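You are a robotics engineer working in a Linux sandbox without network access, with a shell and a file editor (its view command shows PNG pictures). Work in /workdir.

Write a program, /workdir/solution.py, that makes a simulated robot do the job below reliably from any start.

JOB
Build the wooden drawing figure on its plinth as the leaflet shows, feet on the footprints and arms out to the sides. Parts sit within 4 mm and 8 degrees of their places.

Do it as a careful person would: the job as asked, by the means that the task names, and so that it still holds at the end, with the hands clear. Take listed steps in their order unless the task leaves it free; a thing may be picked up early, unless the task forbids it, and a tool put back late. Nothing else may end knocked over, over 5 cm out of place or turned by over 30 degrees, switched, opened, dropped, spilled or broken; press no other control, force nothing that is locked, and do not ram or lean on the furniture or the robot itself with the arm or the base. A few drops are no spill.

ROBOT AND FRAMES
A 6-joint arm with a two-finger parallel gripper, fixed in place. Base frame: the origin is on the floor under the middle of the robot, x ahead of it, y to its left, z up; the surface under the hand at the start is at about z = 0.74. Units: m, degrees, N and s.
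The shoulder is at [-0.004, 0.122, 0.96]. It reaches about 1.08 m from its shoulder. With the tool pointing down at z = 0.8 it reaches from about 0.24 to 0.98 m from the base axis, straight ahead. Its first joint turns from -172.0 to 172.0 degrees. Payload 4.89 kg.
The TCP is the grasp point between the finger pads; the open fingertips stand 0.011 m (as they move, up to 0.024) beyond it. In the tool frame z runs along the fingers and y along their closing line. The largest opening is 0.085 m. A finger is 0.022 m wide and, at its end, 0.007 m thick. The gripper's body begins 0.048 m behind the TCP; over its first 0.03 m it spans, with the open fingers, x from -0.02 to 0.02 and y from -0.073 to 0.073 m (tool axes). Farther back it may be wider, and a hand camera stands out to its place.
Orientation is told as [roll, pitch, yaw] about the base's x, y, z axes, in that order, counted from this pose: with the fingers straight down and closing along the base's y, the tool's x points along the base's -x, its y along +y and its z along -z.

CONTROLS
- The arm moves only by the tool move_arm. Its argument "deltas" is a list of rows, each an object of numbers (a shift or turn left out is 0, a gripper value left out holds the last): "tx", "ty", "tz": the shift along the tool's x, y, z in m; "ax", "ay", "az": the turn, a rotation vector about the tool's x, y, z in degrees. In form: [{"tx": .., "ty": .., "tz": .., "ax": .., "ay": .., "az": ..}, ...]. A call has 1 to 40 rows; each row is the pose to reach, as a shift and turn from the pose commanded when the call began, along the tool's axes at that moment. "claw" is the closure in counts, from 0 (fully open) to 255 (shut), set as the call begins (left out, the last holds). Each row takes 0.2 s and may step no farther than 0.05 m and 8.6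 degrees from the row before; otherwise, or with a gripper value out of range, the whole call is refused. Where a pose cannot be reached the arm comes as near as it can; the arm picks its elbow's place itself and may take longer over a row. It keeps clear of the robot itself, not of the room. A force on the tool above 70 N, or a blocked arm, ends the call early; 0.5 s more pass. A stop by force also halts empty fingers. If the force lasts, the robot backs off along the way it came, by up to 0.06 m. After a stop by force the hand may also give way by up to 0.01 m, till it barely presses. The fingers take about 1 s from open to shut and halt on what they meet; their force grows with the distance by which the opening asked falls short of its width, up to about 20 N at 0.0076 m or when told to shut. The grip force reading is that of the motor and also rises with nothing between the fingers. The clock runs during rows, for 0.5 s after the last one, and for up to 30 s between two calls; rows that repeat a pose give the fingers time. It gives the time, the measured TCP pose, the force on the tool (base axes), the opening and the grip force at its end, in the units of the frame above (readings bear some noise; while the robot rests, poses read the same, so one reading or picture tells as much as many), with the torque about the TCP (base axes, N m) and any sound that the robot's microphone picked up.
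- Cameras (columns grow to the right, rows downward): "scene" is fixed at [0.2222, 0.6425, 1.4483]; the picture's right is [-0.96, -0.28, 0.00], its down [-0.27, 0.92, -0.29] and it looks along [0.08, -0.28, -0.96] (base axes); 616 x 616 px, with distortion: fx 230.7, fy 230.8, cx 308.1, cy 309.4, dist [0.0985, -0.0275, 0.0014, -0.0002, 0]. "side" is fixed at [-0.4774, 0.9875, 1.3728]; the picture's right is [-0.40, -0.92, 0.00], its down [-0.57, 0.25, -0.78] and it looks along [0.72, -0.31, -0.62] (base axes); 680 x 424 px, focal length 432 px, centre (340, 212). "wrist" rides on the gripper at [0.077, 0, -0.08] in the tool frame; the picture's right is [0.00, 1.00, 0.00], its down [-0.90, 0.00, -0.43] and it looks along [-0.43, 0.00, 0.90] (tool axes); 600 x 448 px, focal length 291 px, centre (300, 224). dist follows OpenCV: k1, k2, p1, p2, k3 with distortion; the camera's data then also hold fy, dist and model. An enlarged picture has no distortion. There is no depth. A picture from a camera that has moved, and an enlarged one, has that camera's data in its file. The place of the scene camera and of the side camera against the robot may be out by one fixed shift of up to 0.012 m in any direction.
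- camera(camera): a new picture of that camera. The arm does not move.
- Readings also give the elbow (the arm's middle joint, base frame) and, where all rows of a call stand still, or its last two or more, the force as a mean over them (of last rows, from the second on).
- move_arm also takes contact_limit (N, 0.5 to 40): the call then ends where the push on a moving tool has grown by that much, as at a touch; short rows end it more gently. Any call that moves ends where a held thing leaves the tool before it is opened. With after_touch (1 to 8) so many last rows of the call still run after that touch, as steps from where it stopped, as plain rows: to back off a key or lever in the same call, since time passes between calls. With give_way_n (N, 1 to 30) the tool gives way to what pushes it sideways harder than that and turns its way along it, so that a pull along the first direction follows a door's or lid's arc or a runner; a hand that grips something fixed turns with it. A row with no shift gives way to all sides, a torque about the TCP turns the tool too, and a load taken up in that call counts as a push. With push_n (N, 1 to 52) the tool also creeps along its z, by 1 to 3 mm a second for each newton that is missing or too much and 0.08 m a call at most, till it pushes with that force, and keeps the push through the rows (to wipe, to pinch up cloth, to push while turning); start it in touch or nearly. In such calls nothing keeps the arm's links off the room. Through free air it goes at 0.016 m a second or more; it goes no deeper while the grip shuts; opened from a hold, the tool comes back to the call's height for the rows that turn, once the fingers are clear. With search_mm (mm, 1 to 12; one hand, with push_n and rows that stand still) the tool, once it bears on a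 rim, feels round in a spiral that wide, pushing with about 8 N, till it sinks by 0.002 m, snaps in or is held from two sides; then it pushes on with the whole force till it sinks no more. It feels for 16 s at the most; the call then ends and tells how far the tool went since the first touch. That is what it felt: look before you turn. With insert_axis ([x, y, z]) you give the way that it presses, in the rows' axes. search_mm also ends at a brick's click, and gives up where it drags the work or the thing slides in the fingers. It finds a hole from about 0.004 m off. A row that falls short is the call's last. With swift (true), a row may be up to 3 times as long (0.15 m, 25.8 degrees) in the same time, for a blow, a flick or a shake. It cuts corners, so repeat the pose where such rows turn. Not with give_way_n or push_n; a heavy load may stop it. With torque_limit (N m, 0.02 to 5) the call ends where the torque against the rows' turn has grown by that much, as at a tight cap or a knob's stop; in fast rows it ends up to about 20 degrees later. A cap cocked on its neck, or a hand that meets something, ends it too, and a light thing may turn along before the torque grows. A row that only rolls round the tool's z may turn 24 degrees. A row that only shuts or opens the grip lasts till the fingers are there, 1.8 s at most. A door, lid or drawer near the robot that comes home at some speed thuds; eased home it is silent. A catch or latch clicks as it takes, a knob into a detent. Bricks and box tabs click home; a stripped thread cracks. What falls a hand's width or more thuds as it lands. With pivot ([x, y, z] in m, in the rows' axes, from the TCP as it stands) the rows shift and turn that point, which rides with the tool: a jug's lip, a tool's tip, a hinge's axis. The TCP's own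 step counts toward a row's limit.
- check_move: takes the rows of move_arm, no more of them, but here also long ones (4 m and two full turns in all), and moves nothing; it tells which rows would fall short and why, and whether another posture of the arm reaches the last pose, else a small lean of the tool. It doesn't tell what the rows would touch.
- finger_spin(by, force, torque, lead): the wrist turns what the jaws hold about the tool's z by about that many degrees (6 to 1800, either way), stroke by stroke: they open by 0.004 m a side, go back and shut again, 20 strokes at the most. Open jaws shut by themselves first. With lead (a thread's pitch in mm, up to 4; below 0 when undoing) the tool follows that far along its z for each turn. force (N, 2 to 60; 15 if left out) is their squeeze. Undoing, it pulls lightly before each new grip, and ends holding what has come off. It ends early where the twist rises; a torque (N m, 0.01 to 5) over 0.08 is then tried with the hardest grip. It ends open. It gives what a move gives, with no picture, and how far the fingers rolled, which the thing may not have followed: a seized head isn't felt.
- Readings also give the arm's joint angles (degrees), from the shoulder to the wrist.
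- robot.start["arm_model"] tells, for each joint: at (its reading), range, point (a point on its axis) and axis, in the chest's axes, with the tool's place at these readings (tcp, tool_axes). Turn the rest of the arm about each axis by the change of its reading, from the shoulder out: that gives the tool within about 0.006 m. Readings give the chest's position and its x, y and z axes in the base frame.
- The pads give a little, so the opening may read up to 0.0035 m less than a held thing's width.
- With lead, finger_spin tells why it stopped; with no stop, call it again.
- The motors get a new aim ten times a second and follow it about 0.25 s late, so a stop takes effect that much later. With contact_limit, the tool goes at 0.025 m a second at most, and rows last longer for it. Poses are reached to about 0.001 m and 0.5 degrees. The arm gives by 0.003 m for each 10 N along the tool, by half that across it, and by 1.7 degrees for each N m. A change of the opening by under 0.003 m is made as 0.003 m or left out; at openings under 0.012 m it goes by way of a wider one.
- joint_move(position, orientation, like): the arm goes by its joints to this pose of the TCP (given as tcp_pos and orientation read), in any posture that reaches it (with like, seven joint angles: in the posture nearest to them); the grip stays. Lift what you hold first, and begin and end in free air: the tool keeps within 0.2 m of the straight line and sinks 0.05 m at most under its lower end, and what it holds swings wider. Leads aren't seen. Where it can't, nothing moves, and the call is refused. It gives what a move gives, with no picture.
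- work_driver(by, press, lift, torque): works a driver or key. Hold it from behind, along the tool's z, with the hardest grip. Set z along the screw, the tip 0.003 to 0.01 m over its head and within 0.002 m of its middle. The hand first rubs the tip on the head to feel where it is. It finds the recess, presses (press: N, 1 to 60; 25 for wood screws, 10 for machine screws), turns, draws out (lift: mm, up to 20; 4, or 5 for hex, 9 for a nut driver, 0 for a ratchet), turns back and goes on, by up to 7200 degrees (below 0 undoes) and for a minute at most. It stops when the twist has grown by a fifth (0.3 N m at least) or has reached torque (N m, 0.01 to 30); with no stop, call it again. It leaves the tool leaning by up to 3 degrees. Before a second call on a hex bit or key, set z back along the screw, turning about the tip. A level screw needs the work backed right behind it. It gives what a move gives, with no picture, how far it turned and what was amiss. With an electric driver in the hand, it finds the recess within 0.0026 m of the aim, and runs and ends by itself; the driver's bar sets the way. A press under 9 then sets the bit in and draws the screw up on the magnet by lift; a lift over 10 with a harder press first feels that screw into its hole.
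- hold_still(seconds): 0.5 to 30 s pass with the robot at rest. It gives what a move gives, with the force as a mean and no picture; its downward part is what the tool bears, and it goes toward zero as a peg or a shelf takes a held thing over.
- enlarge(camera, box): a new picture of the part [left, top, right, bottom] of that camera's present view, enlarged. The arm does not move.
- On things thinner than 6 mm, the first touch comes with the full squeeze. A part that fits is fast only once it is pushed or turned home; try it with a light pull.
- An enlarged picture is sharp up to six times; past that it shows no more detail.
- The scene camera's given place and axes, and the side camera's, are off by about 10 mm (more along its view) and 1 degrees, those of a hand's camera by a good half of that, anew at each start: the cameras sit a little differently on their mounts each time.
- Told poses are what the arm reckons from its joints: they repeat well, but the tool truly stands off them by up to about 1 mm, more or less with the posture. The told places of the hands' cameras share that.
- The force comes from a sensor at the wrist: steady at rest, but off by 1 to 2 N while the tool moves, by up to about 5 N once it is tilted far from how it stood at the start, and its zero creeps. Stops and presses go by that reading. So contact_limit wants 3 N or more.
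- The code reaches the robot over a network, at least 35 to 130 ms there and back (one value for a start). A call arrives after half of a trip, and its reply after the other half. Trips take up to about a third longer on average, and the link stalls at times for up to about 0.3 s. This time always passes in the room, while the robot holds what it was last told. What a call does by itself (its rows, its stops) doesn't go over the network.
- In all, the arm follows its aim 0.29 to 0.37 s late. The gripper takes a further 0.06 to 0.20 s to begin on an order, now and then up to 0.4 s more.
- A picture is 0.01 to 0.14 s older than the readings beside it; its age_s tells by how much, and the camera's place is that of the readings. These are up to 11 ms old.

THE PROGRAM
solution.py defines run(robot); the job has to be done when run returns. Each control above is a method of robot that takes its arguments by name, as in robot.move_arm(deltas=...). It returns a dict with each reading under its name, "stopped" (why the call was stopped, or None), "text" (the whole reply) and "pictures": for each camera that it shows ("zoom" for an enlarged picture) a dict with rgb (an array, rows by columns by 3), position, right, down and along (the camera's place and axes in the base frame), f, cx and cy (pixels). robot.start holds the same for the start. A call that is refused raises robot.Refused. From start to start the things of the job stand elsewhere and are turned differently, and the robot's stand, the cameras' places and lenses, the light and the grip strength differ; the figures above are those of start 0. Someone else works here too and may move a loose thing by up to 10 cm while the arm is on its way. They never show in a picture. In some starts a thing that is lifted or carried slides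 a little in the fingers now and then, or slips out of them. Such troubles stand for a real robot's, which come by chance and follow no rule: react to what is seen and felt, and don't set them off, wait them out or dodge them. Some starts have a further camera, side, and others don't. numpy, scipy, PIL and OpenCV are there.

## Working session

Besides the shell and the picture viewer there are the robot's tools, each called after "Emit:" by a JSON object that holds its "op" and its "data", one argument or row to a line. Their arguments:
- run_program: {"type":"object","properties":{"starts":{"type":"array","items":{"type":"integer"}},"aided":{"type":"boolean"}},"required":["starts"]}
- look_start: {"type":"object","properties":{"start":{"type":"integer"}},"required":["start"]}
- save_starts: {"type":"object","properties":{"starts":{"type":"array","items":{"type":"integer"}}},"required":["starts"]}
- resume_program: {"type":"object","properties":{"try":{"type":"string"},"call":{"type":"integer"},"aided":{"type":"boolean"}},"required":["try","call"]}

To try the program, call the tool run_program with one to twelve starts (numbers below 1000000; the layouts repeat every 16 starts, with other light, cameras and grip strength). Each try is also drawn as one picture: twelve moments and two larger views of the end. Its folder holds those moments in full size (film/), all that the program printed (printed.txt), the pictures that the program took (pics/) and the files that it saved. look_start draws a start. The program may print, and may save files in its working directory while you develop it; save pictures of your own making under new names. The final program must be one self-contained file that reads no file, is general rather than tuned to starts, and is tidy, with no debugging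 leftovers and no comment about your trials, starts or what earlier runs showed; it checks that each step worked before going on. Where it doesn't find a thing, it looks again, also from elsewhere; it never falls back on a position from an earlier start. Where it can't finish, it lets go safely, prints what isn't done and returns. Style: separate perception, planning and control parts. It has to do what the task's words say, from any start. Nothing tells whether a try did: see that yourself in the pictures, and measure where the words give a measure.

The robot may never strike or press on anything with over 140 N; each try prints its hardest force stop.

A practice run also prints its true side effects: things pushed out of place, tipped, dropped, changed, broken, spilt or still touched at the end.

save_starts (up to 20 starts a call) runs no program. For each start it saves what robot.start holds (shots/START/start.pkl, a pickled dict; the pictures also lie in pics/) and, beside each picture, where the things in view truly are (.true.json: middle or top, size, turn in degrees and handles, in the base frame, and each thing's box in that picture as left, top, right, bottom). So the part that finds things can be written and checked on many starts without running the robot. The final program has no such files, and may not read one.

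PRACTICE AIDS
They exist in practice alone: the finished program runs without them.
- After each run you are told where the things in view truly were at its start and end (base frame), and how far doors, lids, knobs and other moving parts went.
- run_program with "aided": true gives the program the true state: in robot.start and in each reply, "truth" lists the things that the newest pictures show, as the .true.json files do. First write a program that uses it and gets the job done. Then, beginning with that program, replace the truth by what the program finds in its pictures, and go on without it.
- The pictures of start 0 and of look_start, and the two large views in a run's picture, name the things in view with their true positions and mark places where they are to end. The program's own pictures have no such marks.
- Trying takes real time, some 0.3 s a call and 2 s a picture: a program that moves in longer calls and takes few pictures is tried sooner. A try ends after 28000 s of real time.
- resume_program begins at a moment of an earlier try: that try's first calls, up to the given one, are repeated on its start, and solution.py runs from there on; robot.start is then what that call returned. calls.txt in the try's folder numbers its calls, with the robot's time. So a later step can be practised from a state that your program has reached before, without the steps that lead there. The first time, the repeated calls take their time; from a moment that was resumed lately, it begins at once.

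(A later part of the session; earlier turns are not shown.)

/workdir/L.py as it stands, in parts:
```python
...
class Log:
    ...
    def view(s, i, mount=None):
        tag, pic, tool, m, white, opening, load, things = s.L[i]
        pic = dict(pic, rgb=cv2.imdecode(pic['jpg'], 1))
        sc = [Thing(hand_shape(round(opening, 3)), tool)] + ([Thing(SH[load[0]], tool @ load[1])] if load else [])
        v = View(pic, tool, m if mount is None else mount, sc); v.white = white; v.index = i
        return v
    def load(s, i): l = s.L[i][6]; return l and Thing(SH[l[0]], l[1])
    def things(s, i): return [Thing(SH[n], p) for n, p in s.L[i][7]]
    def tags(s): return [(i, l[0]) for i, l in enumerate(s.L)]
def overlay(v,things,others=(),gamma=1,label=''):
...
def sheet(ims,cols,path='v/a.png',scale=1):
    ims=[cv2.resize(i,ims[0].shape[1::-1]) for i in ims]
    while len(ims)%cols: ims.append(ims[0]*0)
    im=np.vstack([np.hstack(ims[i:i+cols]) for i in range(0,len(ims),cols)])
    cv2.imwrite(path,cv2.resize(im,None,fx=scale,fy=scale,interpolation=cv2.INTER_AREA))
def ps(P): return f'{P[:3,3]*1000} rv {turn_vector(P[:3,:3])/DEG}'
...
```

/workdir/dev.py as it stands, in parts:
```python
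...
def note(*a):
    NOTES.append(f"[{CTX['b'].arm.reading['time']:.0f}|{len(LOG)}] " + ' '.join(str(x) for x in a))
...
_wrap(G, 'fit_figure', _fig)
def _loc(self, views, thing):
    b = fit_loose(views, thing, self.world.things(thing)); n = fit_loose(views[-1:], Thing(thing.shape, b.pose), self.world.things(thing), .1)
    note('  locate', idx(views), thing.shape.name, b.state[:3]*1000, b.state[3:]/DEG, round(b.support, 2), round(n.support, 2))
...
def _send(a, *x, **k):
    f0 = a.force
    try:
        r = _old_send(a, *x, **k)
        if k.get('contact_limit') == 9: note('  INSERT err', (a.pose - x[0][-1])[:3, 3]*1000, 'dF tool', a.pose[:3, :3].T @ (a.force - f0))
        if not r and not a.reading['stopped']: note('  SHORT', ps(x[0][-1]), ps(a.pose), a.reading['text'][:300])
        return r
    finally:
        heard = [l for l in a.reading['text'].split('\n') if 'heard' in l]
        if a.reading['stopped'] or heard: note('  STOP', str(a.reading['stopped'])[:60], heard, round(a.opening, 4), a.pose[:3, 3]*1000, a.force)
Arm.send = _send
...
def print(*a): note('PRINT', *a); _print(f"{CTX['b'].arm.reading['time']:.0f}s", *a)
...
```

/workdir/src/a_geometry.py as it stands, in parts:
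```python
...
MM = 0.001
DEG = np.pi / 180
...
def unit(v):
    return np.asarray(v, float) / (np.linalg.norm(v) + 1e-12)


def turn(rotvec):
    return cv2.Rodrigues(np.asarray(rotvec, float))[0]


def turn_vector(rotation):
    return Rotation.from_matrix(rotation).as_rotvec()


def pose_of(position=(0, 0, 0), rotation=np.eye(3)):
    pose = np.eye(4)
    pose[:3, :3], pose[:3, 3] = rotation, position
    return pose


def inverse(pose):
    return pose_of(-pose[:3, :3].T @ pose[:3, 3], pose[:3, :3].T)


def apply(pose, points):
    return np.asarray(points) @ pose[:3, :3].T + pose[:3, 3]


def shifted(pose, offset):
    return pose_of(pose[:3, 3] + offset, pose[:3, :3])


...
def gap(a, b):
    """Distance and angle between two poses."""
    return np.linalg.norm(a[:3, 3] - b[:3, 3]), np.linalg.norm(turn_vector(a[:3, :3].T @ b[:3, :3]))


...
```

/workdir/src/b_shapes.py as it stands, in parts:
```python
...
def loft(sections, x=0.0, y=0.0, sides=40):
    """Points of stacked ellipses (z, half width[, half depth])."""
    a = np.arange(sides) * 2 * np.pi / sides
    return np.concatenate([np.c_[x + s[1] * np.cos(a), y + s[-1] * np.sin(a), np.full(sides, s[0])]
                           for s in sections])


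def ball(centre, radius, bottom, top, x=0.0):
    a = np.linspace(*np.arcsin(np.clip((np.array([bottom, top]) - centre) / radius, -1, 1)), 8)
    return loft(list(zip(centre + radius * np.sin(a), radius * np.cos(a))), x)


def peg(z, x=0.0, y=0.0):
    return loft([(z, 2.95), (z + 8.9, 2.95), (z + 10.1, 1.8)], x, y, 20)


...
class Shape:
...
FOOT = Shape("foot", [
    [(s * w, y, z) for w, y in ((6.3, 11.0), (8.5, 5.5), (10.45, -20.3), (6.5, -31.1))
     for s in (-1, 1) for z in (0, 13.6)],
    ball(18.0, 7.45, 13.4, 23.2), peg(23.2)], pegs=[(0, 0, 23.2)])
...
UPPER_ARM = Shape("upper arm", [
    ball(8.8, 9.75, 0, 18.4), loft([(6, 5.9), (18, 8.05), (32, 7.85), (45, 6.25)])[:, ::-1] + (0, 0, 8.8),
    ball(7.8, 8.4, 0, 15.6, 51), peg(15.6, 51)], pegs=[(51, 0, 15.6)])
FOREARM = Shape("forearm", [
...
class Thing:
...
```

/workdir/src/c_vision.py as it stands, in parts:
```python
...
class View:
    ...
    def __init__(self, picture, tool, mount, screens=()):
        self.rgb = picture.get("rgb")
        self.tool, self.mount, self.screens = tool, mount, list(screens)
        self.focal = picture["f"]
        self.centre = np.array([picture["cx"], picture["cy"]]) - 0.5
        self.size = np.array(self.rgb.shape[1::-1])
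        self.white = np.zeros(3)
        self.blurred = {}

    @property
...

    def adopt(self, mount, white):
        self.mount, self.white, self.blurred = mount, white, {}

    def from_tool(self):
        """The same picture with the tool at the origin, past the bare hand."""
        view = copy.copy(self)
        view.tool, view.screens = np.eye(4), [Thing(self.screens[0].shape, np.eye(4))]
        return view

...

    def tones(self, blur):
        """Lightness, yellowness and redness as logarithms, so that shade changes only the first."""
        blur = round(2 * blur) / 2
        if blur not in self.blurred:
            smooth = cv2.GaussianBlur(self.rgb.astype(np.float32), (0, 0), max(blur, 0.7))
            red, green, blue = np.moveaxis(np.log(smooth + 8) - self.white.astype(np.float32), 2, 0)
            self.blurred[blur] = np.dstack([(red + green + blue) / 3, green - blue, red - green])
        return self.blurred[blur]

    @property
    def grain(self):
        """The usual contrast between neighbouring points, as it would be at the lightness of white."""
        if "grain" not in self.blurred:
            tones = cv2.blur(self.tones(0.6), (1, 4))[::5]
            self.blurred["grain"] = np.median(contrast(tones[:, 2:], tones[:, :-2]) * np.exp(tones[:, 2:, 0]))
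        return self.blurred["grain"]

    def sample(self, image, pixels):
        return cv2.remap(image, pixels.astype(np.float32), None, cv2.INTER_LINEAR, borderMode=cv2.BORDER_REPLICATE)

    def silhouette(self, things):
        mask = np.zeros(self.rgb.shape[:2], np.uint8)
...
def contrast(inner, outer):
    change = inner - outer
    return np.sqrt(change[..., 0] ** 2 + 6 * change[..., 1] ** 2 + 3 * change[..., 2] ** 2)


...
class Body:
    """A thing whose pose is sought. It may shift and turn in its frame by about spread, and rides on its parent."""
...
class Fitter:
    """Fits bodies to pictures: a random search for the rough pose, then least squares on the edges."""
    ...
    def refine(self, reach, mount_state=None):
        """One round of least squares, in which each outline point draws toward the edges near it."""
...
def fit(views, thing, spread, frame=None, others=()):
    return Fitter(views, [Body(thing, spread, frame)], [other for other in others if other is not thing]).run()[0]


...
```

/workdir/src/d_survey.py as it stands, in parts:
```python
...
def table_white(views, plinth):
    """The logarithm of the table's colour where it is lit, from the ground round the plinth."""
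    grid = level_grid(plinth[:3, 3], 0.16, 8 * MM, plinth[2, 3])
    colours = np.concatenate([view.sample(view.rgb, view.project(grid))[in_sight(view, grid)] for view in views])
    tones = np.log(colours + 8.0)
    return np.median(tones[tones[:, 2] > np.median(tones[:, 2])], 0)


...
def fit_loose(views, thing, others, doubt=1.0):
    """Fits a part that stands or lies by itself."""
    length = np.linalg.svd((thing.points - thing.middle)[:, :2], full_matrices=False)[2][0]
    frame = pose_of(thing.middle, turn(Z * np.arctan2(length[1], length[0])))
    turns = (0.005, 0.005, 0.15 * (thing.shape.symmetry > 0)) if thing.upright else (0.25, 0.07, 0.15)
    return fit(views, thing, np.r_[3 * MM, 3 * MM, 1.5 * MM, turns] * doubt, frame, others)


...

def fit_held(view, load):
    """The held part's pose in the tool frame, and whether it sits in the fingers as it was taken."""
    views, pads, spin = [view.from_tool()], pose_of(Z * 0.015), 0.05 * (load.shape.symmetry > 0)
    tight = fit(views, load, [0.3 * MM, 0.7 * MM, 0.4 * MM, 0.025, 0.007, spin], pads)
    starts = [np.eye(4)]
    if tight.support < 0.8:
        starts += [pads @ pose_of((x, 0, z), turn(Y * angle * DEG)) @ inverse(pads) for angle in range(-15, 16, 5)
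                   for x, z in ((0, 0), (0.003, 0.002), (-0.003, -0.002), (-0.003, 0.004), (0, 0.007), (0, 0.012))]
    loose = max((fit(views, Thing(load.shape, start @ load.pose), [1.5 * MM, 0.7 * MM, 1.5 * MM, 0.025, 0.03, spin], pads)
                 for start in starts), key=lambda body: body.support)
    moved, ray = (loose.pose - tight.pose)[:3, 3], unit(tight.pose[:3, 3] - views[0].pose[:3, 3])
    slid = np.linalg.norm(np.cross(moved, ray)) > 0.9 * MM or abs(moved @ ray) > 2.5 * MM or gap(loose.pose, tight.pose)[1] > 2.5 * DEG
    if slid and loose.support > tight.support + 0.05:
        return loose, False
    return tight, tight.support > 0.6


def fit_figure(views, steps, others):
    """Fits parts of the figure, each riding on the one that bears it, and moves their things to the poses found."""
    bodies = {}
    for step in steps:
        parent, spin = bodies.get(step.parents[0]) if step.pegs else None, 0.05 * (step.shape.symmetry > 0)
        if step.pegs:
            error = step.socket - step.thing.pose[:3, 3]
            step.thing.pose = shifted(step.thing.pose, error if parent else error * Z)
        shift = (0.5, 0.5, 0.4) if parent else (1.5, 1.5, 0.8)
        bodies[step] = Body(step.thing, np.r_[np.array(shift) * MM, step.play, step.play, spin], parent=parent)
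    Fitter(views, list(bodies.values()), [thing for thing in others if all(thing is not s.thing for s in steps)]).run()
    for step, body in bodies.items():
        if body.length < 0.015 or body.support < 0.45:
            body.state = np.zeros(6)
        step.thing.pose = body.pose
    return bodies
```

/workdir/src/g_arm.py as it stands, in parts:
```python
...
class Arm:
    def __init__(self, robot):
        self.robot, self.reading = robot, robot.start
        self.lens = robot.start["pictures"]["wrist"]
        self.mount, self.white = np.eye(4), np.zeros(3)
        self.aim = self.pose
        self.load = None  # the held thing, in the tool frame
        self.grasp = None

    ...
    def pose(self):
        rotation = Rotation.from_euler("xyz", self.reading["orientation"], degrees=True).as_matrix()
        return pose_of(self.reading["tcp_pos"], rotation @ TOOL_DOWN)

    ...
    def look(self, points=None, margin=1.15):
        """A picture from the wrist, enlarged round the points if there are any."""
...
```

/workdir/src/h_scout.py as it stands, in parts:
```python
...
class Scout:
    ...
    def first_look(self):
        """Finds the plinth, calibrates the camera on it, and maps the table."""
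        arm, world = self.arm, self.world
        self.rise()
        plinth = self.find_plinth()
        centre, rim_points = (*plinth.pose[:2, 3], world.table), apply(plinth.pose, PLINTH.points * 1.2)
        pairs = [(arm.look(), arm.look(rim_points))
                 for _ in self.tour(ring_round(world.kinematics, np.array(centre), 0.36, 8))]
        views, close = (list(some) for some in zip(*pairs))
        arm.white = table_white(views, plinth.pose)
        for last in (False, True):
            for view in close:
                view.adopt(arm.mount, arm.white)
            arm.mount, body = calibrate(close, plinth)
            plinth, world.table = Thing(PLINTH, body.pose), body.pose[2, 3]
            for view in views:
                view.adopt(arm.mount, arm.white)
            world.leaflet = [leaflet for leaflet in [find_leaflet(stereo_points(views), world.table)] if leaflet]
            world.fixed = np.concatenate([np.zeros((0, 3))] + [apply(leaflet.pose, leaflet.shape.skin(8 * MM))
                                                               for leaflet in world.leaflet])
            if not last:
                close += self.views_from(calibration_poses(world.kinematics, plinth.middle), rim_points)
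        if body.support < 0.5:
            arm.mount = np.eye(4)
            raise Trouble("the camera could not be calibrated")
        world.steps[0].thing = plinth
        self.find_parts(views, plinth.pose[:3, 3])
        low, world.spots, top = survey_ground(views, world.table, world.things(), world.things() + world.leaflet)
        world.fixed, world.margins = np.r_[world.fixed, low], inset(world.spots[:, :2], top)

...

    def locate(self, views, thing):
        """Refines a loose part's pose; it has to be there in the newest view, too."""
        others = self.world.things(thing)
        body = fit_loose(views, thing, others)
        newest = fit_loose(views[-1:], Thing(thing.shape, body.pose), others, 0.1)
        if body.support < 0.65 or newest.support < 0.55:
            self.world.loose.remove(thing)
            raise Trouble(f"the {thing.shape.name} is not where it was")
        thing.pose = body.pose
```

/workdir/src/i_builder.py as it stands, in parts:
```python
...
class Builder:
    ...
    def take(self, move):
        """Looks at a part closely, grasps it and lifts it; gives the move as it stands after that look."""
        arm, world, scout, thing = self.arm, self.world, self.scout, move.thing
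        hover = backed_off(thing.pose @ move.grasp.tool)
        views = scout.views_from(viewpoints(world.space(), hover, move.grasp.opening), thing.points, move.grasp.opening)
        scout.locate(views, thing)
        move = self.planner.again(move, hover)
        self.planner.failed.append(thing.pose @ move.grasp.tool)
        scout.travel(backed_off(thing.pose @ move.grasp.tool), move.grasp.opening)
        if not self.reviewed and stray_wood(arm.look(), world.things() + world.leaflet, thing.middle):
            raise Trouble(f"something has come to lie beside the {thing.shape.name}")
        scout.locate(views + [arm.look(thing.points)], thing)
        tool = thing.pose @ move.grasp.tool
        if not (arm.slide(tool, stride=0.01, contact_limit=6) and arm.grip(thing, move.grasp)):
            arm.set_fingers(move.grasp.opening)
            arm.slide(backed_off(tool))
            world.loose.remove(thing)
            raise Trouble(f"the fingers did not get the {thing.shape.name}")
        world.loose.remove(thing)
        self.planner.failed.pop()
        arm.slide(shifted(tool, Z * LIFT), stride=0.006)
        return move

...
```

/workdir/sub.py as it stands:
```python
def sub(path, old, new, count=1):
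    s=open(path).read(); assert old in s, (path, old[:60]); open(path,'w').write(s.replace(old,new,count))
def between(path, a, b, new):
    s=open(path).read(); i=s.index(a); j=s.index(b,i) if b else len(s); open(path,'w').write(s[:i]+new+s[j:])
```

View /workdir/v/a.png

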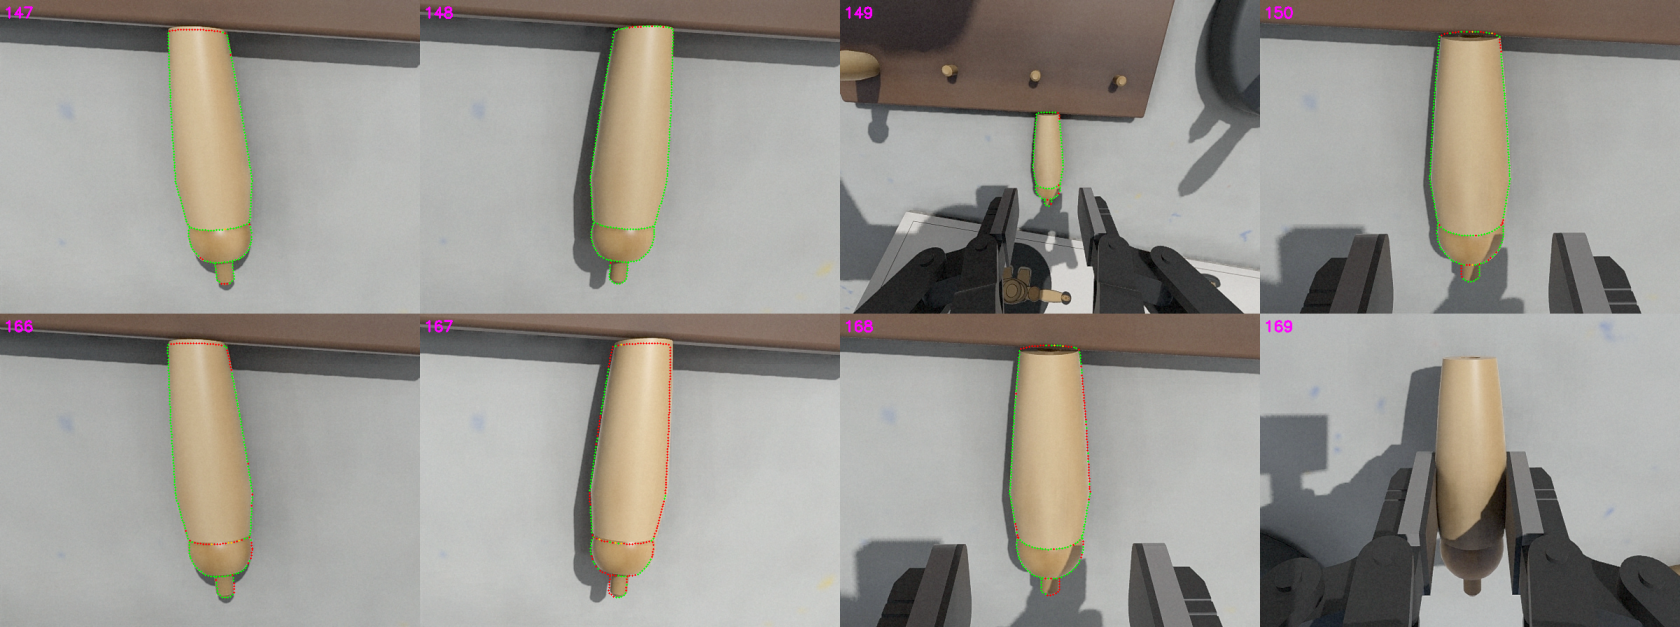

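```bash
cd /workdir && grep -A12 -E "^\[398\|99\] =====" runs/017_start102/notes.txt | cut -c1-200 | head -24; grep -A22 -E "^\[1284\|" runs/017_start103/notes.txt | cut -c1-200 | head -40; cat > q.py <<'EOF'
from L import *
ims=[]
for r,ids in (('017_start102',(104,105)),('017_start103',(267,268))):
    g=Log(r)
    for i in ids:
        v=g.view(i); ld=g.load(i); print(i,g.L[i][0],g.L[i][5]); ims.append(overlay(v.from_tool(),[ld],[],.7,i))
    v=g.view(ids[0]); b,f=fit_held(v,g.load(ids[0])); ims.append(overlay(v.from_tool(),[Thing(b.thing.shape,b.pose)],[],.7,'fit'))
sheet(ims,3,scale=.9)
EOF
python3 q.py
```

```text
[398|99] ===== left foot [0.18 0.86 0.75] cost 0.40 lean 0 -> 0 w 0.042100000000000005 to [0.25 0.74 0.76]
[410|101]   locate [99, 100] foot [ 0.36  0.55 -0.13] [-0.06  0.05 -0.53] 0.92 0.95
[413|102]   locate [99, 100, 101] foot [-0.01 -0.05  0.18] [-0.14  0.02  0.04] 0.88 0.95
[418|102]   grip True 0.042 0.0421 F [-0.24  0.18  0.24]
[428|104]   fig [102, 103] plinth state [ 0.52 -0.72 -0.18] off [0. 0. 0.] rv [0. 0. 0.] 0.9 1013
[430|105]   held 104 tight [-0.22 -0.03  0.19] [-0.36 -0.15  0.58] perp 0.04 ray 0.28 0.63 92
[430|105]   held 104 loose [-1.3  -0.12  1.78] [-0.4  -1.62  0.27] perp -0.08 ray 2.39 0.88 129
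[430|105]   SLID [-2.45 -0.31  3.35] rv [-0.31 -0.96  0.06] 0.89
[430|105] PRINT The left foot has slid in the fingers.
[435|106]   held 105 tight [ 0.06  0.04 -0.07] [-0.12  0.04  0.07] perp 0.03 ray -0.09 0.96 141
[435|106]   held 105 loose [ 0.28  0.04 -0.37] [0.01 0.11 0.1 ] perp 0.04 ray -0.49 0.97 142
[441|106]   STOP stopped in row 11: the force on the tool changed by as much  [] 0.042 [101.2 620.8 766.1] [-0.3  0.4  0.1]
[441|106]   release F [-0.3  0.4  0.1]
[1284|261] ===== left forearm [0.02 0.62 0.77] cost 0.13 lean 0 -> 5 w 0.009000000000000001 to [0.27 0.58 1.  ]
[1293|263]   locate [261, 262] forearm [0.11 0.61 0.34] [ 0.03 -0.05 -6.1 ] 0.92 0.94
[1298|265]   locate [261, 262, 264] forearm [ 0.   -0.09 -0.17] [0.03 0.05 0.5 ] 0.91 0.98
[1304|265]   grip True 0.0085 0.009 F [ 0.33 -0.61 -0.1 ]
[1314|267]   fig [265, 266] chest state [-0.04  0.08 -1.46] off [-0.04  0.24 -0.58] rv [ 0.17 -0.53 -0.18] 0.89 171
[1314|267]   fig [265, 266] head state [0. 0. 0.] off [-0.66  0.03 -0.58] rv [ 0.21 -1.11  0.01] 0.0 0
[1314|267]   fig [265, 266] right upper arm state [0. 0. 0.] off [ 0.38 -0.24 -0.91] rv [0.42 6.96 1.03] 0.0 0
[1314|267]   fig [265, 266] left upper arm state [-0.16  0.11  0.23] off [-0.57 -0.03 -0.01] rv [-0.73  6.17  0.26] 0.87 367
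[1314|267]   fig [265, 266] right forearm state [0. 0. 0.] off [-1.89 -0.6  -7.2 ] rv [ 0.3  -7.15 -2.06] 0.0 0
[1317|268]   held 267 tight [-0.17 -0.09 -0.16] [-0.05 -0.08 -0.12] perp -0.30 ray -0.03 0.79 67
[1317|268]   held 267 loose [-0.57 -0.08  0.17] [-0.08  0.13 -0.27] perp -0.32 ray 0.35 0.82 69
[1317|268]   SLID [-2.96 -0.11  3.16] rv [-0.22  1.21  0.04] 0.88
[1317|268] PRINT The left forearm has slid in the fingers.
[1328|269]   held 268 tight [ 0.03 -0.03 -0.06] [ 0.12  0.01 -0.  ] perp 0.01 ray -0.08 0.9 78
[1328|269]   held 268 loose [ 0.51 -0.01 -0.64] [ 0.13 -0.21  0.03] perp -0.03 ray -0.71 0.9 77
[1334|269]   release F [ 0.12 -0.92  0.65]
[1339|269] ===== left forearm [0.02 0.62 0.77] cost 0.16 lean 0 -> 6 w 0.009000000000000001 to [0.27 0.58 1.  ]
[1350|271]   locate [269, 270] forearm [1.38 0.02 0.76] [-0.12 -0.06  0.51] 0.96 0.97
[1354|273]   locate [269, 270, 272] forearm [-0.01  0.1  -0.2 ] [-0.02 -0.02  0.78] 0.96 0.99
[1361|273]   grip True 0.0085 0.009 F [ 0.28 -0.24 -0.27]
[1371|275]   fig [273, 274] chest state [ 0.23 -0.32 -0.42] off [0.36 0.17 0.46] rv [ 0.31 -0.31 -0.11] 0.91 176
[1371|275]   fig [273, 274] head state [0. 0. 0.] off [-0.01 -0.19  0.46] rv [ 0.35 -0.89  0.08] 0.0 0
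[1371|275]   fig [273, 274] right upper arm state [0. 0. 0.] off [-0.16 -0.05  0.26] rv [0.28 6.73 1.1 ] 0.0 0
104 check_grasp/fit_on/carry_out 0.042
105 check_grasp/set_down/set_aside 0.042
267 check_grasp/fit_on/carry_out 0.0085
268 check_grasp/set_down/set_aside 0.0085
```

View /workdir/v/a.png

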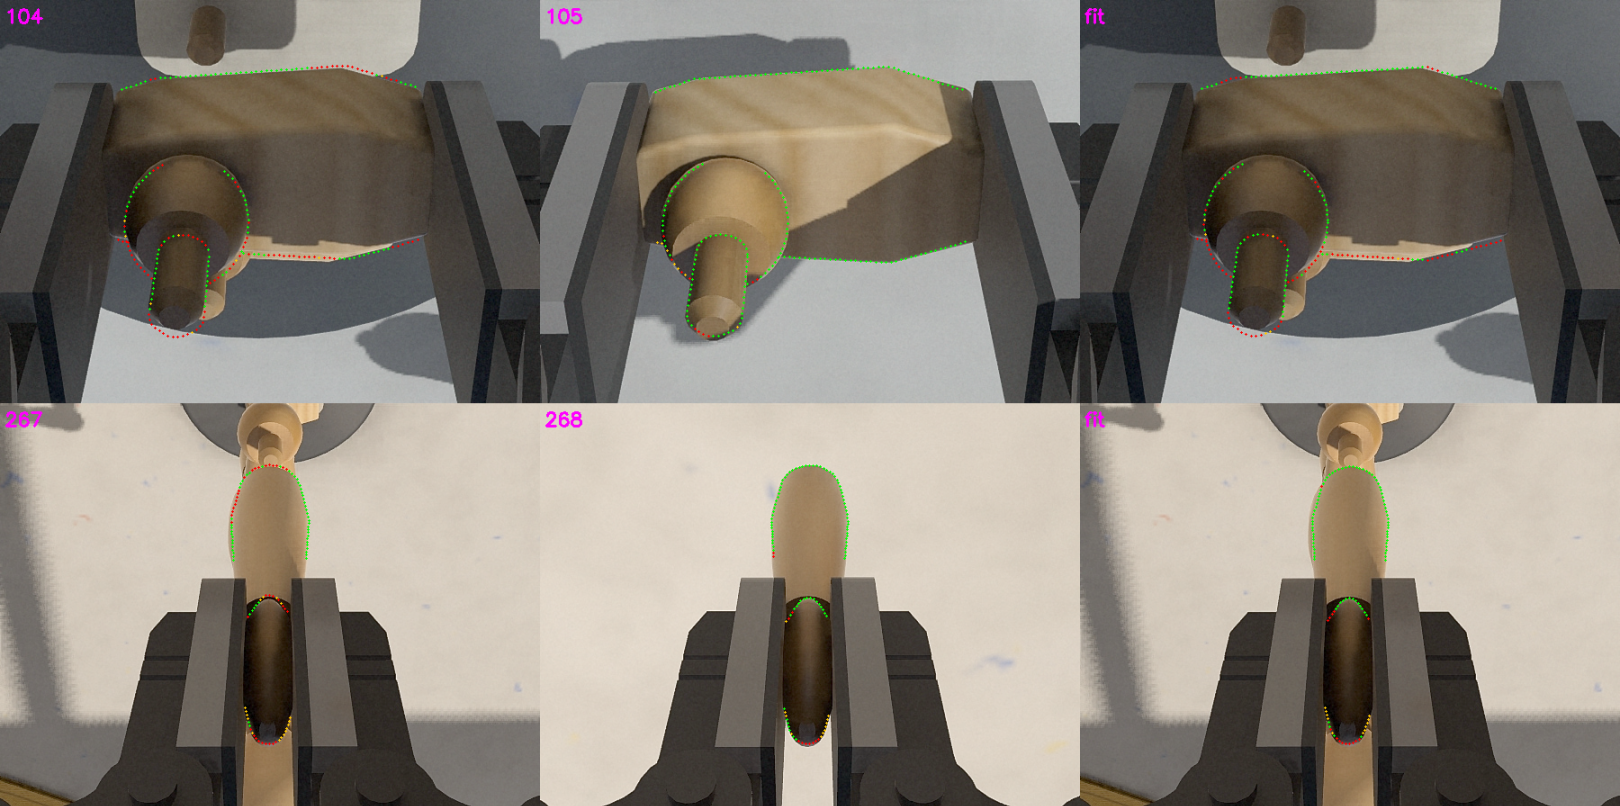

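```bash
cd /workdir && cat > q.py <<'EOF'
from sub import *
p='src/c_vision.py'
sub(p,'''        self.white = np.zeros(3)
        self.blurred = {}
''','''        self.white = (0.0, 0.0, 0.0)
''')
sub(p,'''    def adopt(self, mount, white):
        self.mount, self.white, self.blurred = mount, white, {}

''','')
between(p,'    def tones(self','    def sample(','''    def tones(self, blur):
        """Lightness, yellowness and redness as logarithms, so that shade changes only the first."""
        return self.blurred_tones(max(round(2 * blur) / 2, 0.7), self.white)

    @functools.lru_cache(maxsize=30)
    def blurred_tones(self, blur, white):
        smooth = cv2.GaussianBlur(self.rgb.astype(np.float32), (0, 0), blur)
        red, green, blue = np.moveaxis(np.log(smooth + 8) - np.float32(white), 2, 0)
        return np.dstack([(red + green + blue) / 3, green - blue, red - green])

    @property
    def grain(self):
        """The usual contrast between neighbouring points, as it would be at the lightness of white."""
        return self.raw_grain / np.exp(np.mean(self.white))

    @functools.cached_property
    def raw_grain(self):
        tones = cv2.blur(self.blurred_tones(0.7, (0.0, 0.0, 0.0)), (1, 4))[::5]
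        return np.median(contrast(tones[:, 2:], tones[:, :-2]) * np.exp(tones[:, 2:, 0]))

''')
sub('src/d_survey.py',"return np.median(tones[tones[:, 2] > np.median(tones[:, 2])], 0)","return tuple(np.median(tones[tones[:, 2] > np.median(tones[:, 2])], 0))")
sub('src/d_survey.py',"else (0.25, 0.07, 0.15)","else (0.25 * shaped, 0.12, 0.15)")
sub('src/d_survey.py',"    turns = (0.005, 0.005, 0.15 * (thing.shape.symmetry > 0)) if","    shaped = thing.shape.symmetry > 0\n    turns = (0.005, 0.005, 0.15 * shaped) if")
sub('src/g_arm.py',"self.mount, self.white = np.eye(4), np.zeros(3)","self.mount, self.white = np.eye(4), (0.0, 0.0, 0.0)")
p='src/h_scout.py'
sub(p,'''            for view in close:
                view.adopt(arm.mount, arm.white)
            arm.mount, body''','''            arm.mount, body''')
sub(p,'''        for last in (False, True):
''','''        for view in views + close:
            view.white = arm.white
        for last in (False, True):
''')
sub(p,"view.adopt(arm.mount, arm.white)","view.mount = arm.mount")
sub(p,'''    def locate(self, views, thing):''','''    def locate(self, views, thing, doubt=1.0):''')
sub(p,"body = fit_loose(views, thing, others)","body = fit_loose(views, thing, others, doubt)")
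sub('src/i_builder.py',"scout.locate(views + [arm.look(thing.points)], thing)","scout.locate(views + [arm.look(thing.points)], thing, 0.15)")
sub('dev.py','''def _loc(self, views, thing):
    b = fit_loose(views, thing, self.world.things(thing));''','''def _loc(self, views, thing, doubt=1.):
    b = fit_loose(views, thing, self.world.things(thing), doubt);''')
sub('dev.py',"    finally:\n        open('notes.txt'","    finally:\n        import resource; note('RSS', resource.getrusage(0).ru_maxrss // 1024, 'cpu', round(_time.process_time()))\n        open('notes.txt'")
sub('L.py',"v.white = white;","v.white = tuple(white);")
EOF
python3 q.py; cat > e1.py <<'EOF'
# slides in the fingers: made-up slides on real pictures
from L import *
import collections
runs=sys.argv[1].split(','); rng=np.random.default_rng(0); pads=pose_of(Z*.015); stat=collections.defaultdict(list)
for r in runs:
    g=Log(r); notes=open(f'runs/{r}/notes.txt').read()
    for i,t in g.tags():
        if not t.startswith('check_grasp/fit_on') or f'|{i+1}]   SLID' in notes: continue
        v=g.view(i); ld=g.load(i); b,firm=fit_held(v,ld); true=b.pose
        if not firm: print('FALSE',r,i,ld.shape.name,ps(inverse(pads)@b.pose@inverse(ld.pose)@pads),round(b.support,2)); true=ld.pose
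        stat['fa'].append(not firm)
        for k in range(3):
            a=rng.uniform(-1.6,1.6) if k else rng.uniform(-.9,-.5); d=rng.uniform(2,5.5)*MM; an=rng.uniform(-10,10)*DEG*(k==2)+rng.normal()*DEG
            S=pads@pose_of((d*np.sin(a),0,d*np.cos(a)),turn(Y*an))@inverse(pads)
            l2=Thing(ld.shape,inverse(S)@true); b2,f2=fit_held(v,l2); used=b2.pose if b2.support>.55 else l2.pose
            err=(inverse(true)@used)[:3,3]*1000; bad=f2 and np.linalg.norm(err[:2])>1.2
            stat['miss%d'%k].append(bad)
            if not f2: stat['err'].append(np.linalg.norm(err)>2.5)
            if bad: print('miss',r,i,ld.shape.name,k,'slide %.1f %.0f %.0f'%(d*1000,a/DEG,an/DEG),err,round(b2.support,2),round(b.support,2))
print({k:(int(np.sum(v)),len(v)) for k,v in stat.items()})
EOF
(OMP_NUM_THREADS=1 python3 e1.py 016_start33,016_start34,017_start97,016_start44 > o1.txt 2>&1 &) ; time OMP_NUM_THREADS=1 python3 e1.py 016_start47,017_start102,017_start103 > o2.txt 2>&1; cat o1.txt o2.txt
```

```text
miss 016_start33 151 upper arm 1 slide 2.8 -44 -1 [1.79 0.09 1.72] 0.8 0.79
miss 016_start33 169 forearm 0 slide 5.2 -42 0 [1.4  0.11 4.61] 0.83 0.93
miss 016_start33 169 forearm 1 slide 4.9 -16 -1 [1.33 0.01 4.83] 0.8 0.93
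miss 017_start97 76 foot 0 slide 2.3 -38 -1 [ 1.45 -0.09  1.52] 0.74 0.91
miss 017_start97 153 chest 0 slide 4.0 -33 -0 [-2.19  0.53  1.88] 0.63 0.79
{'fa': (0, 31), 'miss0': (3, 31), 'err': (4, 80), 'miss1': (2, 31), 'miss2': (0, 31)}
miss 016_start47 161 upper arm 0 slide 3.5 -44 1 [ 1.84 -0.12  2.55] 0.76 0.83
miss 016_start47 161 upper arm 1 slide 2.8 -44 -1 [ 1.77 -0.17  2.08] 0.85 0.83
miss 016_start47 161 upper arm 2 slide 3.0 -69 1 [ 1.83 -0.16  2.32] 0.65 0.83
miss 017_start102 190 pelvis 0 slide 3.1 -36 1 [-1.47  0.43  1.84] 0.63 0.77
miss 017_start102 240 upper arm 0 slide 3.5 -43 -1 [ 2.31 -0.02  1.96] 0.83 0.84
miss 017_start102 267 upper arm 0 slide 3.5 -32 -1 [-2.07  0.29  3.01] 0.77 0.85
miss 017_start103 218 upper arm 0 slide 2.8 -39 0 [ 1.58 -0.69  2.18] 0.87 0.85
miss 017_start103 227 upper arm 1 slide 3.0 -7 -1 [ 1.49 -0.81  1.71] 0.69 0.78
miss 017_start103 275 forearm 0 slide 3.4 -30 -0 [ 1.43 -0.11  2.97] 0.79 0.81
{'fa': (0, 39), 'miss0': (6, 39), 'err': (6, 99), 'miss1': (2, 39), 'miss2': (1, 39)}
real	1m17.764s
user	1m17.259s
sys	0m0.140s
```

```bash
cd /workdir && cat > q.py <<'EOF'
from L import *
import collections
pads=pose_of(Z*.015); stat=collections.defaultdict(list)
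for r in '016_start33,016_start34,017_start97,016_start44,016_start47,017_start102,017_start103'.split(','):
    g=Log(r); notes=open(f'runs/{r}/notes.txt').read()
    for i,t in g.tags():
        if not t.startswith('check_grasp/fit_on') or f'|{i+1}]   SLID' in notes: continue
        v=g.view(i); ld=g.load(i); vs=[v.from_tool()]; spin=.05*(ld.shape.symmetry>0)
        ray=unit(apply(ld.pose,ld.shape.middle)-vs[0].pose[:3,3]); out=[]
        for s in (-3,0,3):
            th=Thing(ld.shape,shifted(ld.pose,ray*s*MM))
            for k in range(3):
                b=Body(th,[2*MM,.7*MM,2*MM,.025,.03,spin],pads); F=Fitter(vs,[b]); F.refine(1.2*MM); F.refine(.8*MM); th=Thing(ld.shape,b.pose)
            d=(b.pose-ld.pose)[:3,3]; out.append((1000*d@ray,1000*d@np.cross(Y,ray),turn_vector((b.pose@inverse(ld.pose))[:3,:3])[1]/DEG,b.support))
        stat[ld.shape.name].append(np.ravel(np.transpose(out)))
for k,v in stat.items(): print(k); print(np.array(v))
EOF
OMP_NUM_THREADS=1 python3 q.py
```

```text
foot
[[ 1.1   1.11  1.13 -0.35 -0.34 -0.34  0.39  0.41  0.44  0.96  0.97  0.96]
 [ 0.88  0.87  0.89  0.06  0.06  0.06  0.52  0.51  0.55  0.96  0.96  0.96]
 [ 1.8   1.82  1.85 -0.09 -0.09 -0.08 -0.44 -0.36 -0.38  0.96  0.96  0.96]
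 [ 1.36  1.37  1.4  -0.54 -0.53 -0.53  0.59  0.6   0.62  0.94  0.94  0.94]
 [ 1.78  1.78  1.82  0.07  0.08  0.09  0.6   0.65  0.7   0.87  0.86  0.87]
 [ 0.68  0.72  0.74 -0.39 -0.38 -0.37  0.58  0.66  0.72  0.98  0.99  0.99]
 [ 1.36  1.28  1.32 -0.06 -0.07 -0.06  0.3   0.27  0.3   0.94  0.94  0.94]
 [ 1.72  1.73  1.74 -0.19 -0.18 -0.18  0.    0.05  0.07  0.97  0.97  0.97]
 [ 1.64  1.63  1.65  0.07  0.07  0.08 -0.5  -0.51 -0.43  0.92  0.92  0.92]
 [ 1.72  1.74  1.75 -0.05 -0.04 -0.04  0.66  0.69  0.71  0.95  0.95  0.95]
 [ 1.45  1.49  1.56 -0.03 -0.02  0.   -0.88 -0.82 -0.7   0.89  0.89  0.89]
 [ 2.03  2.04  2.03 -0.21 -0.21 -0.2   0.33  0.4   0.5   0.95  0.94  0.96]
 [ 1.41  1.43  1.46 -0.45 -0.44 -0.43 -0.9  -0.87 -0.82  0.9   0.9   0.9 ]]
shin
[[-0.31 -0.24 -0.1   0.31  0.32  0.35 -0.1  -0.07 -0.    0.85  0.85  0.84]
 [ 0.24  0.35  0.52 -0.18 -0.17 -0.13 -0.6  -0.56 -0.47  0.78  0.78  0.78]
 [-0.29 -0.08  0.15  0.23  0.28  0.33 -0.05  0.04  0.14  0.89  0.88  0.88]
 [ 1.54  1.04  1.25  0.68  0.62  0.66  0.77  0.46  0.56  0.74  0.77  0.77]
 [-1.74 -1.44 -0.8  -0.43 -0.37 -0.24 -0.19 -0.02  0.36  0.82  0.82  0.8 ]
 [ 0.19  0.32  1.17  0.36  0.39  0.56  0.39  0.47  1.    0.82  0.8   0.82]
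 [-0.82 -0.75 -0.67 -0.01  0.    0.02 -0.19 -0.15 -0.11  0.86  0.86  0.87]
 [-0.3  -0.11  0.21 -0.19 -0.16 -0.09 -0.04  0.05  0.21  0.79  0.8   0.8 ]
 [-0.42 -0.31 -0.16 -0.06 -0.04 -0.   -0.21 -0.15 -0.07  0.78  0.78  0.78]
 [-0.48 -0.25 -0.03  0.67  0.72  0.77  0.52  0.66  0.8   0.73  0.74  0.74]
 [-0.2   0.03  0.26  0.24  0.29  0.34  0.16  0.31  0.46  0.86  0.87  0.88]
 [ 0.27  1.42  1.89 -0.61 -0.35 -0.21 -1.31 -0.1   1.2   0.51  0.56  0.64]]
thigh
[[ 0.29  0.31  0.33  0.34  0.34  0.35 -0.03 -0.02 -0.    0.79  0.79  0.8 ]
 [ 0.83  0.84  0.85 -0.26 -0.26 -0.25 -0.52 -0.52 -0.51  0.82  0.82  0.81]
 [ 0.4   0.29  0.7  -0.   -0.05  0.07  0.07 -0.06  0.31  0.75  0.77  0.74]
 [ 1.14  1.09  1.25  0.63  0.61  0.66  0.52  0.49  0.62  0.7   0.7   0.7 ]
 [-0.36 -0.33 -0.28  0.01  0.02  0.03  0.15  0.16  0.21  0.91  0.91  0.9 ]
 [ 0.34  0.37  0.46  0.35  0.36  0.39  0.52  0.54  0.6   0.71  0.71  0.72]
 [-0.39 -0.37 -0.34  0.02  0.02  0.03 -0.03 -0.01  0.    0.8   0.8   0.8 ]
 [ 0.04  0.08  0.11 -0.16 -0.15 -0.14  0.1   0.12  0.14  0.83  0.83  0.83]
 [-1.45 -1.43  3.09 -0.84 -0.84  0.17 -0.26 -0.24  0.41  0.77  0.77  0.63]
 [ 0.01  0.07  0.12  0.04  0.05  0.07  0.16  0.2   0.24  0.78  0.78  0.78]
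 [-0.29 -0.15 -0.26  0.32  0.35  0.33  0.15  0.27  0.17  0.79  0.79  0.8 ]
 [-0.07 -0.06 -0.06 -0.03 -0.03 -0.03 -0.04 -0.03 -0.03  0.8   0.8   0.8 ]]
pelvis
[[ 0.17  0.24  0.2  -0.17 -0.14 -0.16 -0.    0.15  0.05  0.86  0.87  0.86]
 [ 0.56  0.6   0.61 -0.09 -0.06 -0.06 -0.02  0.08  0.1   0.73  0.73  0.73]
 [ 0.71  0.5   0.56  0.28  0.27  0.27  0.76  0.56  0.6   0.83  0.83  0.84]
 [-0.43 -0.41 -0.42  0.44  0.46  0.44 -0.03  0.   -0.01  0.87  0.88  0.87]
 [ 0.38  0.37  0.4  -0.52 -0.51 -0.5  -0.83 -0.8  -0.77  0.79  0.79  0.79]
 [ 0.15  0.16  0.15 -0.34 -0.33 -0.33 -0.57 -0.55 -0.58  0.78  0.78  0.77]]
chest
[[ 0.44  0.44  0.44  0.8   0.8   0.8   0.89  0.89  0.89  0.84  0.84  0.84]
 [-0.56 -0.56 -0.56  1.    1.    1.    1.34  1.34  1.34  0.82  0.81  0.82]
 [-1.12 -1.13 -1.12  0.6   0.6   0.59  1.51  1.51  1.49  0.83  0.83  0.83]
 [-0.22 -0.22 -0.22  0.61  0.61  0.61  0.75  0.75  0.75  0.82  0.82  0.82]
 [ 0.84  0.83  0.83  0.75  0.75  0.75  0.39  0.39  0.39  0.76  0.76  0.76]
 [ 0.16  0.16  0.16  0.24  0.24  0.23  0.11  0.11  0.1   0.84  0.84  0.84]]
head
[[ 0.21  0.31  0.41  0.14  0.19  0.25 -0.26 -0.06  0.14  0.88  0.89  0.9 ]
 [ 0.29  0.38  0.49  0.04  0.09  0.14 -1.37 -1.17 -0.95  0.82  0.84  0.85]
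 [-0.33 -0.25 -0.11  0.11  0.17  0.23 -0.96 -0.75 -0.49  0.87  0.87  0.88]
 [-0.08 -0.05  0.   -0.11 -0.09 -0.05 -0.93 -0.84 -0.69  0.71  0.71  0.71]
 [ 0.1   0.21  0.34  0.32  0.38  0.51  0.23  0.4   0.75  0.87  0.86  0.86]]
upper arm
[[-0.52 -0.52 -0.38 -0.31 -0.31 -0.34 -0.42 -0.42 -0.51  0.8   0.79  0.81]
 [-1.45 -1.33 -0.95 -0.11 -0.2  -0.23  0.09 -0.06 -0.19  0.86  0.85  0.83]
 [-0.65 -0.66 -0.73 -0.13 -0.13 -0.15 -0.1  -0.09 -0.12  0.9   0.9   0.89]
 [-1.24 -1.24 -1.23 -0.69 -0.68 -0.68 -0.46 -0.46 -0.46  0.87  0.87  0.87]
 [-1.1  -1.05 -1.04 -0.27 -0.27 -0.28 -0.42 -0.44 -0.45  0.87  0.86  0.86]
 [-1.77 -1.69 -1.63  0.08  0.08  0.09  1.19  1.16  1.09  0.88  0.88  0.89]
 [-0.95 -0.94 -0.84 -0.38 -0.39 -0.35 -0.67 -0.68 -0.65  0.9   0.89  0.89]
 [-1.16 -1.13 -0.59  0.09  0.06 -0.07 -0.25 -0.29 -0.59  0.83  0.82  0.83]]
forearm
[[-1.03 -0.05  2.   -0.2  -0.07  0.18 -0.25 -0.    0.64  0.91  0.92  0.93]
 [-3.32 -1.4   0.92 -0.81 -0.52 -0.2  -0.6  -0.24  0.13  0.89  0.83  0.82]
 [ 0.04  0.52  1.3  -0.14 -0.05  0.07 -0.23 -0.09  0.21  0.86  0.87  0.86]
 [ 0.23  0.75  1.29 -0.12 -0.04  0.05 -0.19  0.06  0.22  0.87  0.89  0.88]
 [-0.68  0.37  1.12 -0.    0.14  0.25 -0.44 -0.12  0.11  0.88  0.86  0.88]
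 [-0.37  0.39  1.14 -0.47 -0.35 -0.24 -0.32  0.01  0.27  0.81  0.83  0.84]
 [-0.66 -0.15  0.59 -0.57 -0.48 -0.37 -0.23  0.01  0.29  0.85  0.85  0.84]
 [-3.11  0.76  2.1  -0.32  0.27  0.5  -0.77  0.23  0.81  0.8   0.8   0.79]]
```

```bash
cd /workdir && cat > q.py <<'EOF'
from L import *
from scipy.optimize import minimize
pads=pose_of(Z*.015); data={'foot':[],'upper arm':[]}; multi={'foot':[],'upper arm':[]}
for r in '016_start33,017_start97,016_start47,017_start102,017_start103'.split(','):
    g=Log(r); notes=open(f'runs/{r}/notes.txt').read()
    for i,t in g.tags():
        if not t.startswith('check_grasp/fit_on') or f'|{i+1}]   SLID' in notes: continue
        ld=g.load(i)
        if ld.shape.name in data: data[ld.shape.name].append((g.view(i).from_tool(),ld))
def ev(sh):
    out=[]
    for v,ld in data[sh.name]:
        ray=unit(apply(ld.pose,ld.shape.middle)-v.pose[:3,3]); th=Thing(sh,ld.pose)
        for k in range(2):
            b=Body(th,[2*MM,.7*MM,2*MM,.025,.03,.05],pads); F=Fitter([v],[b]); F.refine(1.2*MM); F.refine(.8*MM); th=Thing(sh,b.pose)
        d=(b.pose-ld.pose)[:3,3]; out.append((1000*d@ray,1000*d@np.cross(Y,ray),b.support))
    return np.mean(out,0),np.std(out,0)
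for bev in (0,.4,.8):
  for dr in (0,-.1):
    sh=Shape("foot", [[(s * (w-i), y-np.sign(y)*i*(abs(y+10)>20), z) for w, y in ((6.3, 11.0), (8.5, 5.5), (10.45, -20.3), (6.5, -31.1))
     for s in (-1, 1) for z,i in ((0,bev),(bev,0),(13.6-bev,0),(13.6,bev))], ball(18.0, 7.45+dr, 13.4, 23.2), peg(23.2)], pegs=[(0, 0, 23.2)])
    print('foot',bev,dr,*ev(sh))
for a,b,c,L in ((0,0,0,0),(.12,0,0,0),(0,.12,0,0),(0,0,.12,0),(.12,.12,.12,0),(0,0,0,.3),(.1,.1,.1,.3)):
    sh=Shape("upper arm", [ball(8.8, 9.75+a, 0, 18.4), loft([(6, 5.9+b), (18, 8.05+b), (32, 7.85+b), (45, 6.25+b)])[:, ::-1] + (0, 0, 8.8),
    ball(7.8, 8.4+c, 0, 15.6, 51+L), peg(15.6, 51+L)], pegs=[(51, 0, 15.6)])
    print('arm',a,b,c,L,*ev(sh))
EOF
OMP_NUM_THREADS=1 python3 q.py
```

```text
foot 0 0 [ 1.42 -0.15  0.94] [0.38 0.17 0.03]
foot 0 -0.1 [ 1.23 -0.18  0.93] [0.38 0.17 0.03]
foot 0.4 0 [-0.19 -0.15  0.95] [0.48 0.19 0.03]
foot 0.4 -0.1 [-0.43 -0.19  0.95] [0.45 0.19 0.03]
foot 0.8 0 [-1.69 -0.13  0.93] [0.52 0.18 0.03]
foot 0.8 -0.1 [-1.99 -0.19  0.94] [0.55 0.19 0.03]
arm 0 0 0 0 [-1.01 -0.23  0.86] [0.35 0.23 0.03]
arm 0.12 0 0 0 [-0.72 -0.07  0.86] [0.26 0.27 0.04]
arm 0 0.12 0 0 [-0.88 -0.24  0.85] [0.37 0.27 0.04]
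arm 0 0 0.12 0 [-0.59 -0.34  0.88] [0.49 0.26 0.02]
arm 0.12 0.12 0.12 0 [-0.19 -0.22  0.87] [0.24 0.28 0.03]
arm 0 0 0 0.3 [-0.63 -0.25  0.86] [0.38 0.27 0.03]
arm 0.1 0.1 0.1 0.3 [ 0.   -0.27  0.87] [0.3  0.3  0.03]
```

```bash
cd /workdir && cat > q.py <<'EOF'
from sub import *
p='src/b_shapes.py'
sub(p,'''    [(s * w, y, z) for w, y in ((6.3, 11.0), (8.5, 5.5), (10.45, -20.3), (6.5, -31.1))
     for s in (-1, 1) for z in (0, 13.6)],''','''    [(side * (w - bevel), y + end * bevel, z)
     for w, y, end in ((6.3, 11.0, -1), (8.5, 5.5, 0), (10.45, -20.3, 0), (6.5, -31.1, 1))
     for side in (-1, 1) for z, bevel in ((0, 0.35), (0.35, 0), (13.25, 0), (13.6, 0.35))],''')
sub(p,"ball(8.8, 9.75, 0, 18.4), loft([(6, 5.9), (18, 8.05), (32, 7.85), (45, 6.25)])","ball(8.8, 9.87, 0, 18.4), loft([(6, 6.0), (18, 8.15), (32, 7.95), (45, 6.35)])")
sub(p,"ball(7.8, 8.4, 0, 15.6, 51)","ball(7.8, 8.53, 0, 15.6, 51)")
p='src/d_survey.py'
between(p,'def fit_held','def fit_figure','''def fit_held(view, load):
    """The held part's pose in the tool frame, and whether it sits in the fingers as it was taken."""
    views, pads, spin = [view.from_tool()], pose_of(Z * 0.015), 0.05 * (load.shape.symmetry > 0)

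    def fit_freely(pose, rounds):
        spread = [1.5 * MM, 0.7 * MM, 1.5 * MM, 0.025, 0.03, spin]
        body = fit(views, Thing(load.shape, pose), spread, pads)
        for reach in (1.2, 0.8) * rounds:
            body = Body(Thing(load.shape, body.pose), spread, pads)
            Fitter(views, [body]).refine(reach * MM)
        return body

    tight = fit(views, load, [0.3 * MM, 0.7 * MM, 0.4 * MM, 0.025, 0.007, spin], pads)
    loose = fit_freely(tight.pose, 3)
    if loose.support < 0.85:
        slides = [pads @ pose_of((x * MM, 0, z * MM), turn(Y * angle * DEG)) @ inverse(pads) for angle in range(-15, 16, 5)
                  for x, z in ((0, 0), (3, 2), (-3, -2), (-3, 4), (0, 7), (0, 12))]
        rival = max((fit_freely(slide @ load.pose, 0) for slide in slides), key=lambda body: body.support)
        rival = fit_freely(rival.pose, 2)
        loose = rival if rival.support > loose.support + 0.05 else loose
    moved, ray = (loose.pose - tight.pose)[:3, 3], unit(load.middle - views[0].pose[:3, 3])
    slid = max(np.linalg.norm(np.cross(moved, ray)) / MM, abs(moved @ ray) / (1.7 * MM),
               gap(loose.pose, tight.pose)[1] / (2.5 * DEG))
    if slid > 1 and loose.support > tight.support:
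        return loose, False
    return tight, tight.support > 0.6


''')
EOF
python3 q.py;  (OMP_NUM_THREADS=1 python3 e1.py 016_start33,016_start34,017_start97,016_start44 > o1.txt 2>&1 &) ; time OMP_NUM_THREADS=1 python3 e1.py 016_start47,017_start102,017_start103 > o2.txt 2>&1; cat o1.txt o2.txt
```

```text
miss 016_start33 169 forearm 0 slide 5.2 -42 0 [1.4  0.11 4.61] 0.83 0.93
FALSE 016_start33 178 forearm [-0.32  0.29 -1.58] rv [0.58 0.64 3.4 ] 0.85
{'fa': (1, 31), 'miss0': (1, 31), 'err': (1, 86), 'miss1': (0, 31), 'miss2': (0, 31)}
{'fa': (0, 39), 'miss0': (0, 39), 'err': (2, 111), 'miss1': (0, 39), 'miss2': (0, 39)}
real	1m3.355s
user	1m2.824s
sys	0m0.267s
```

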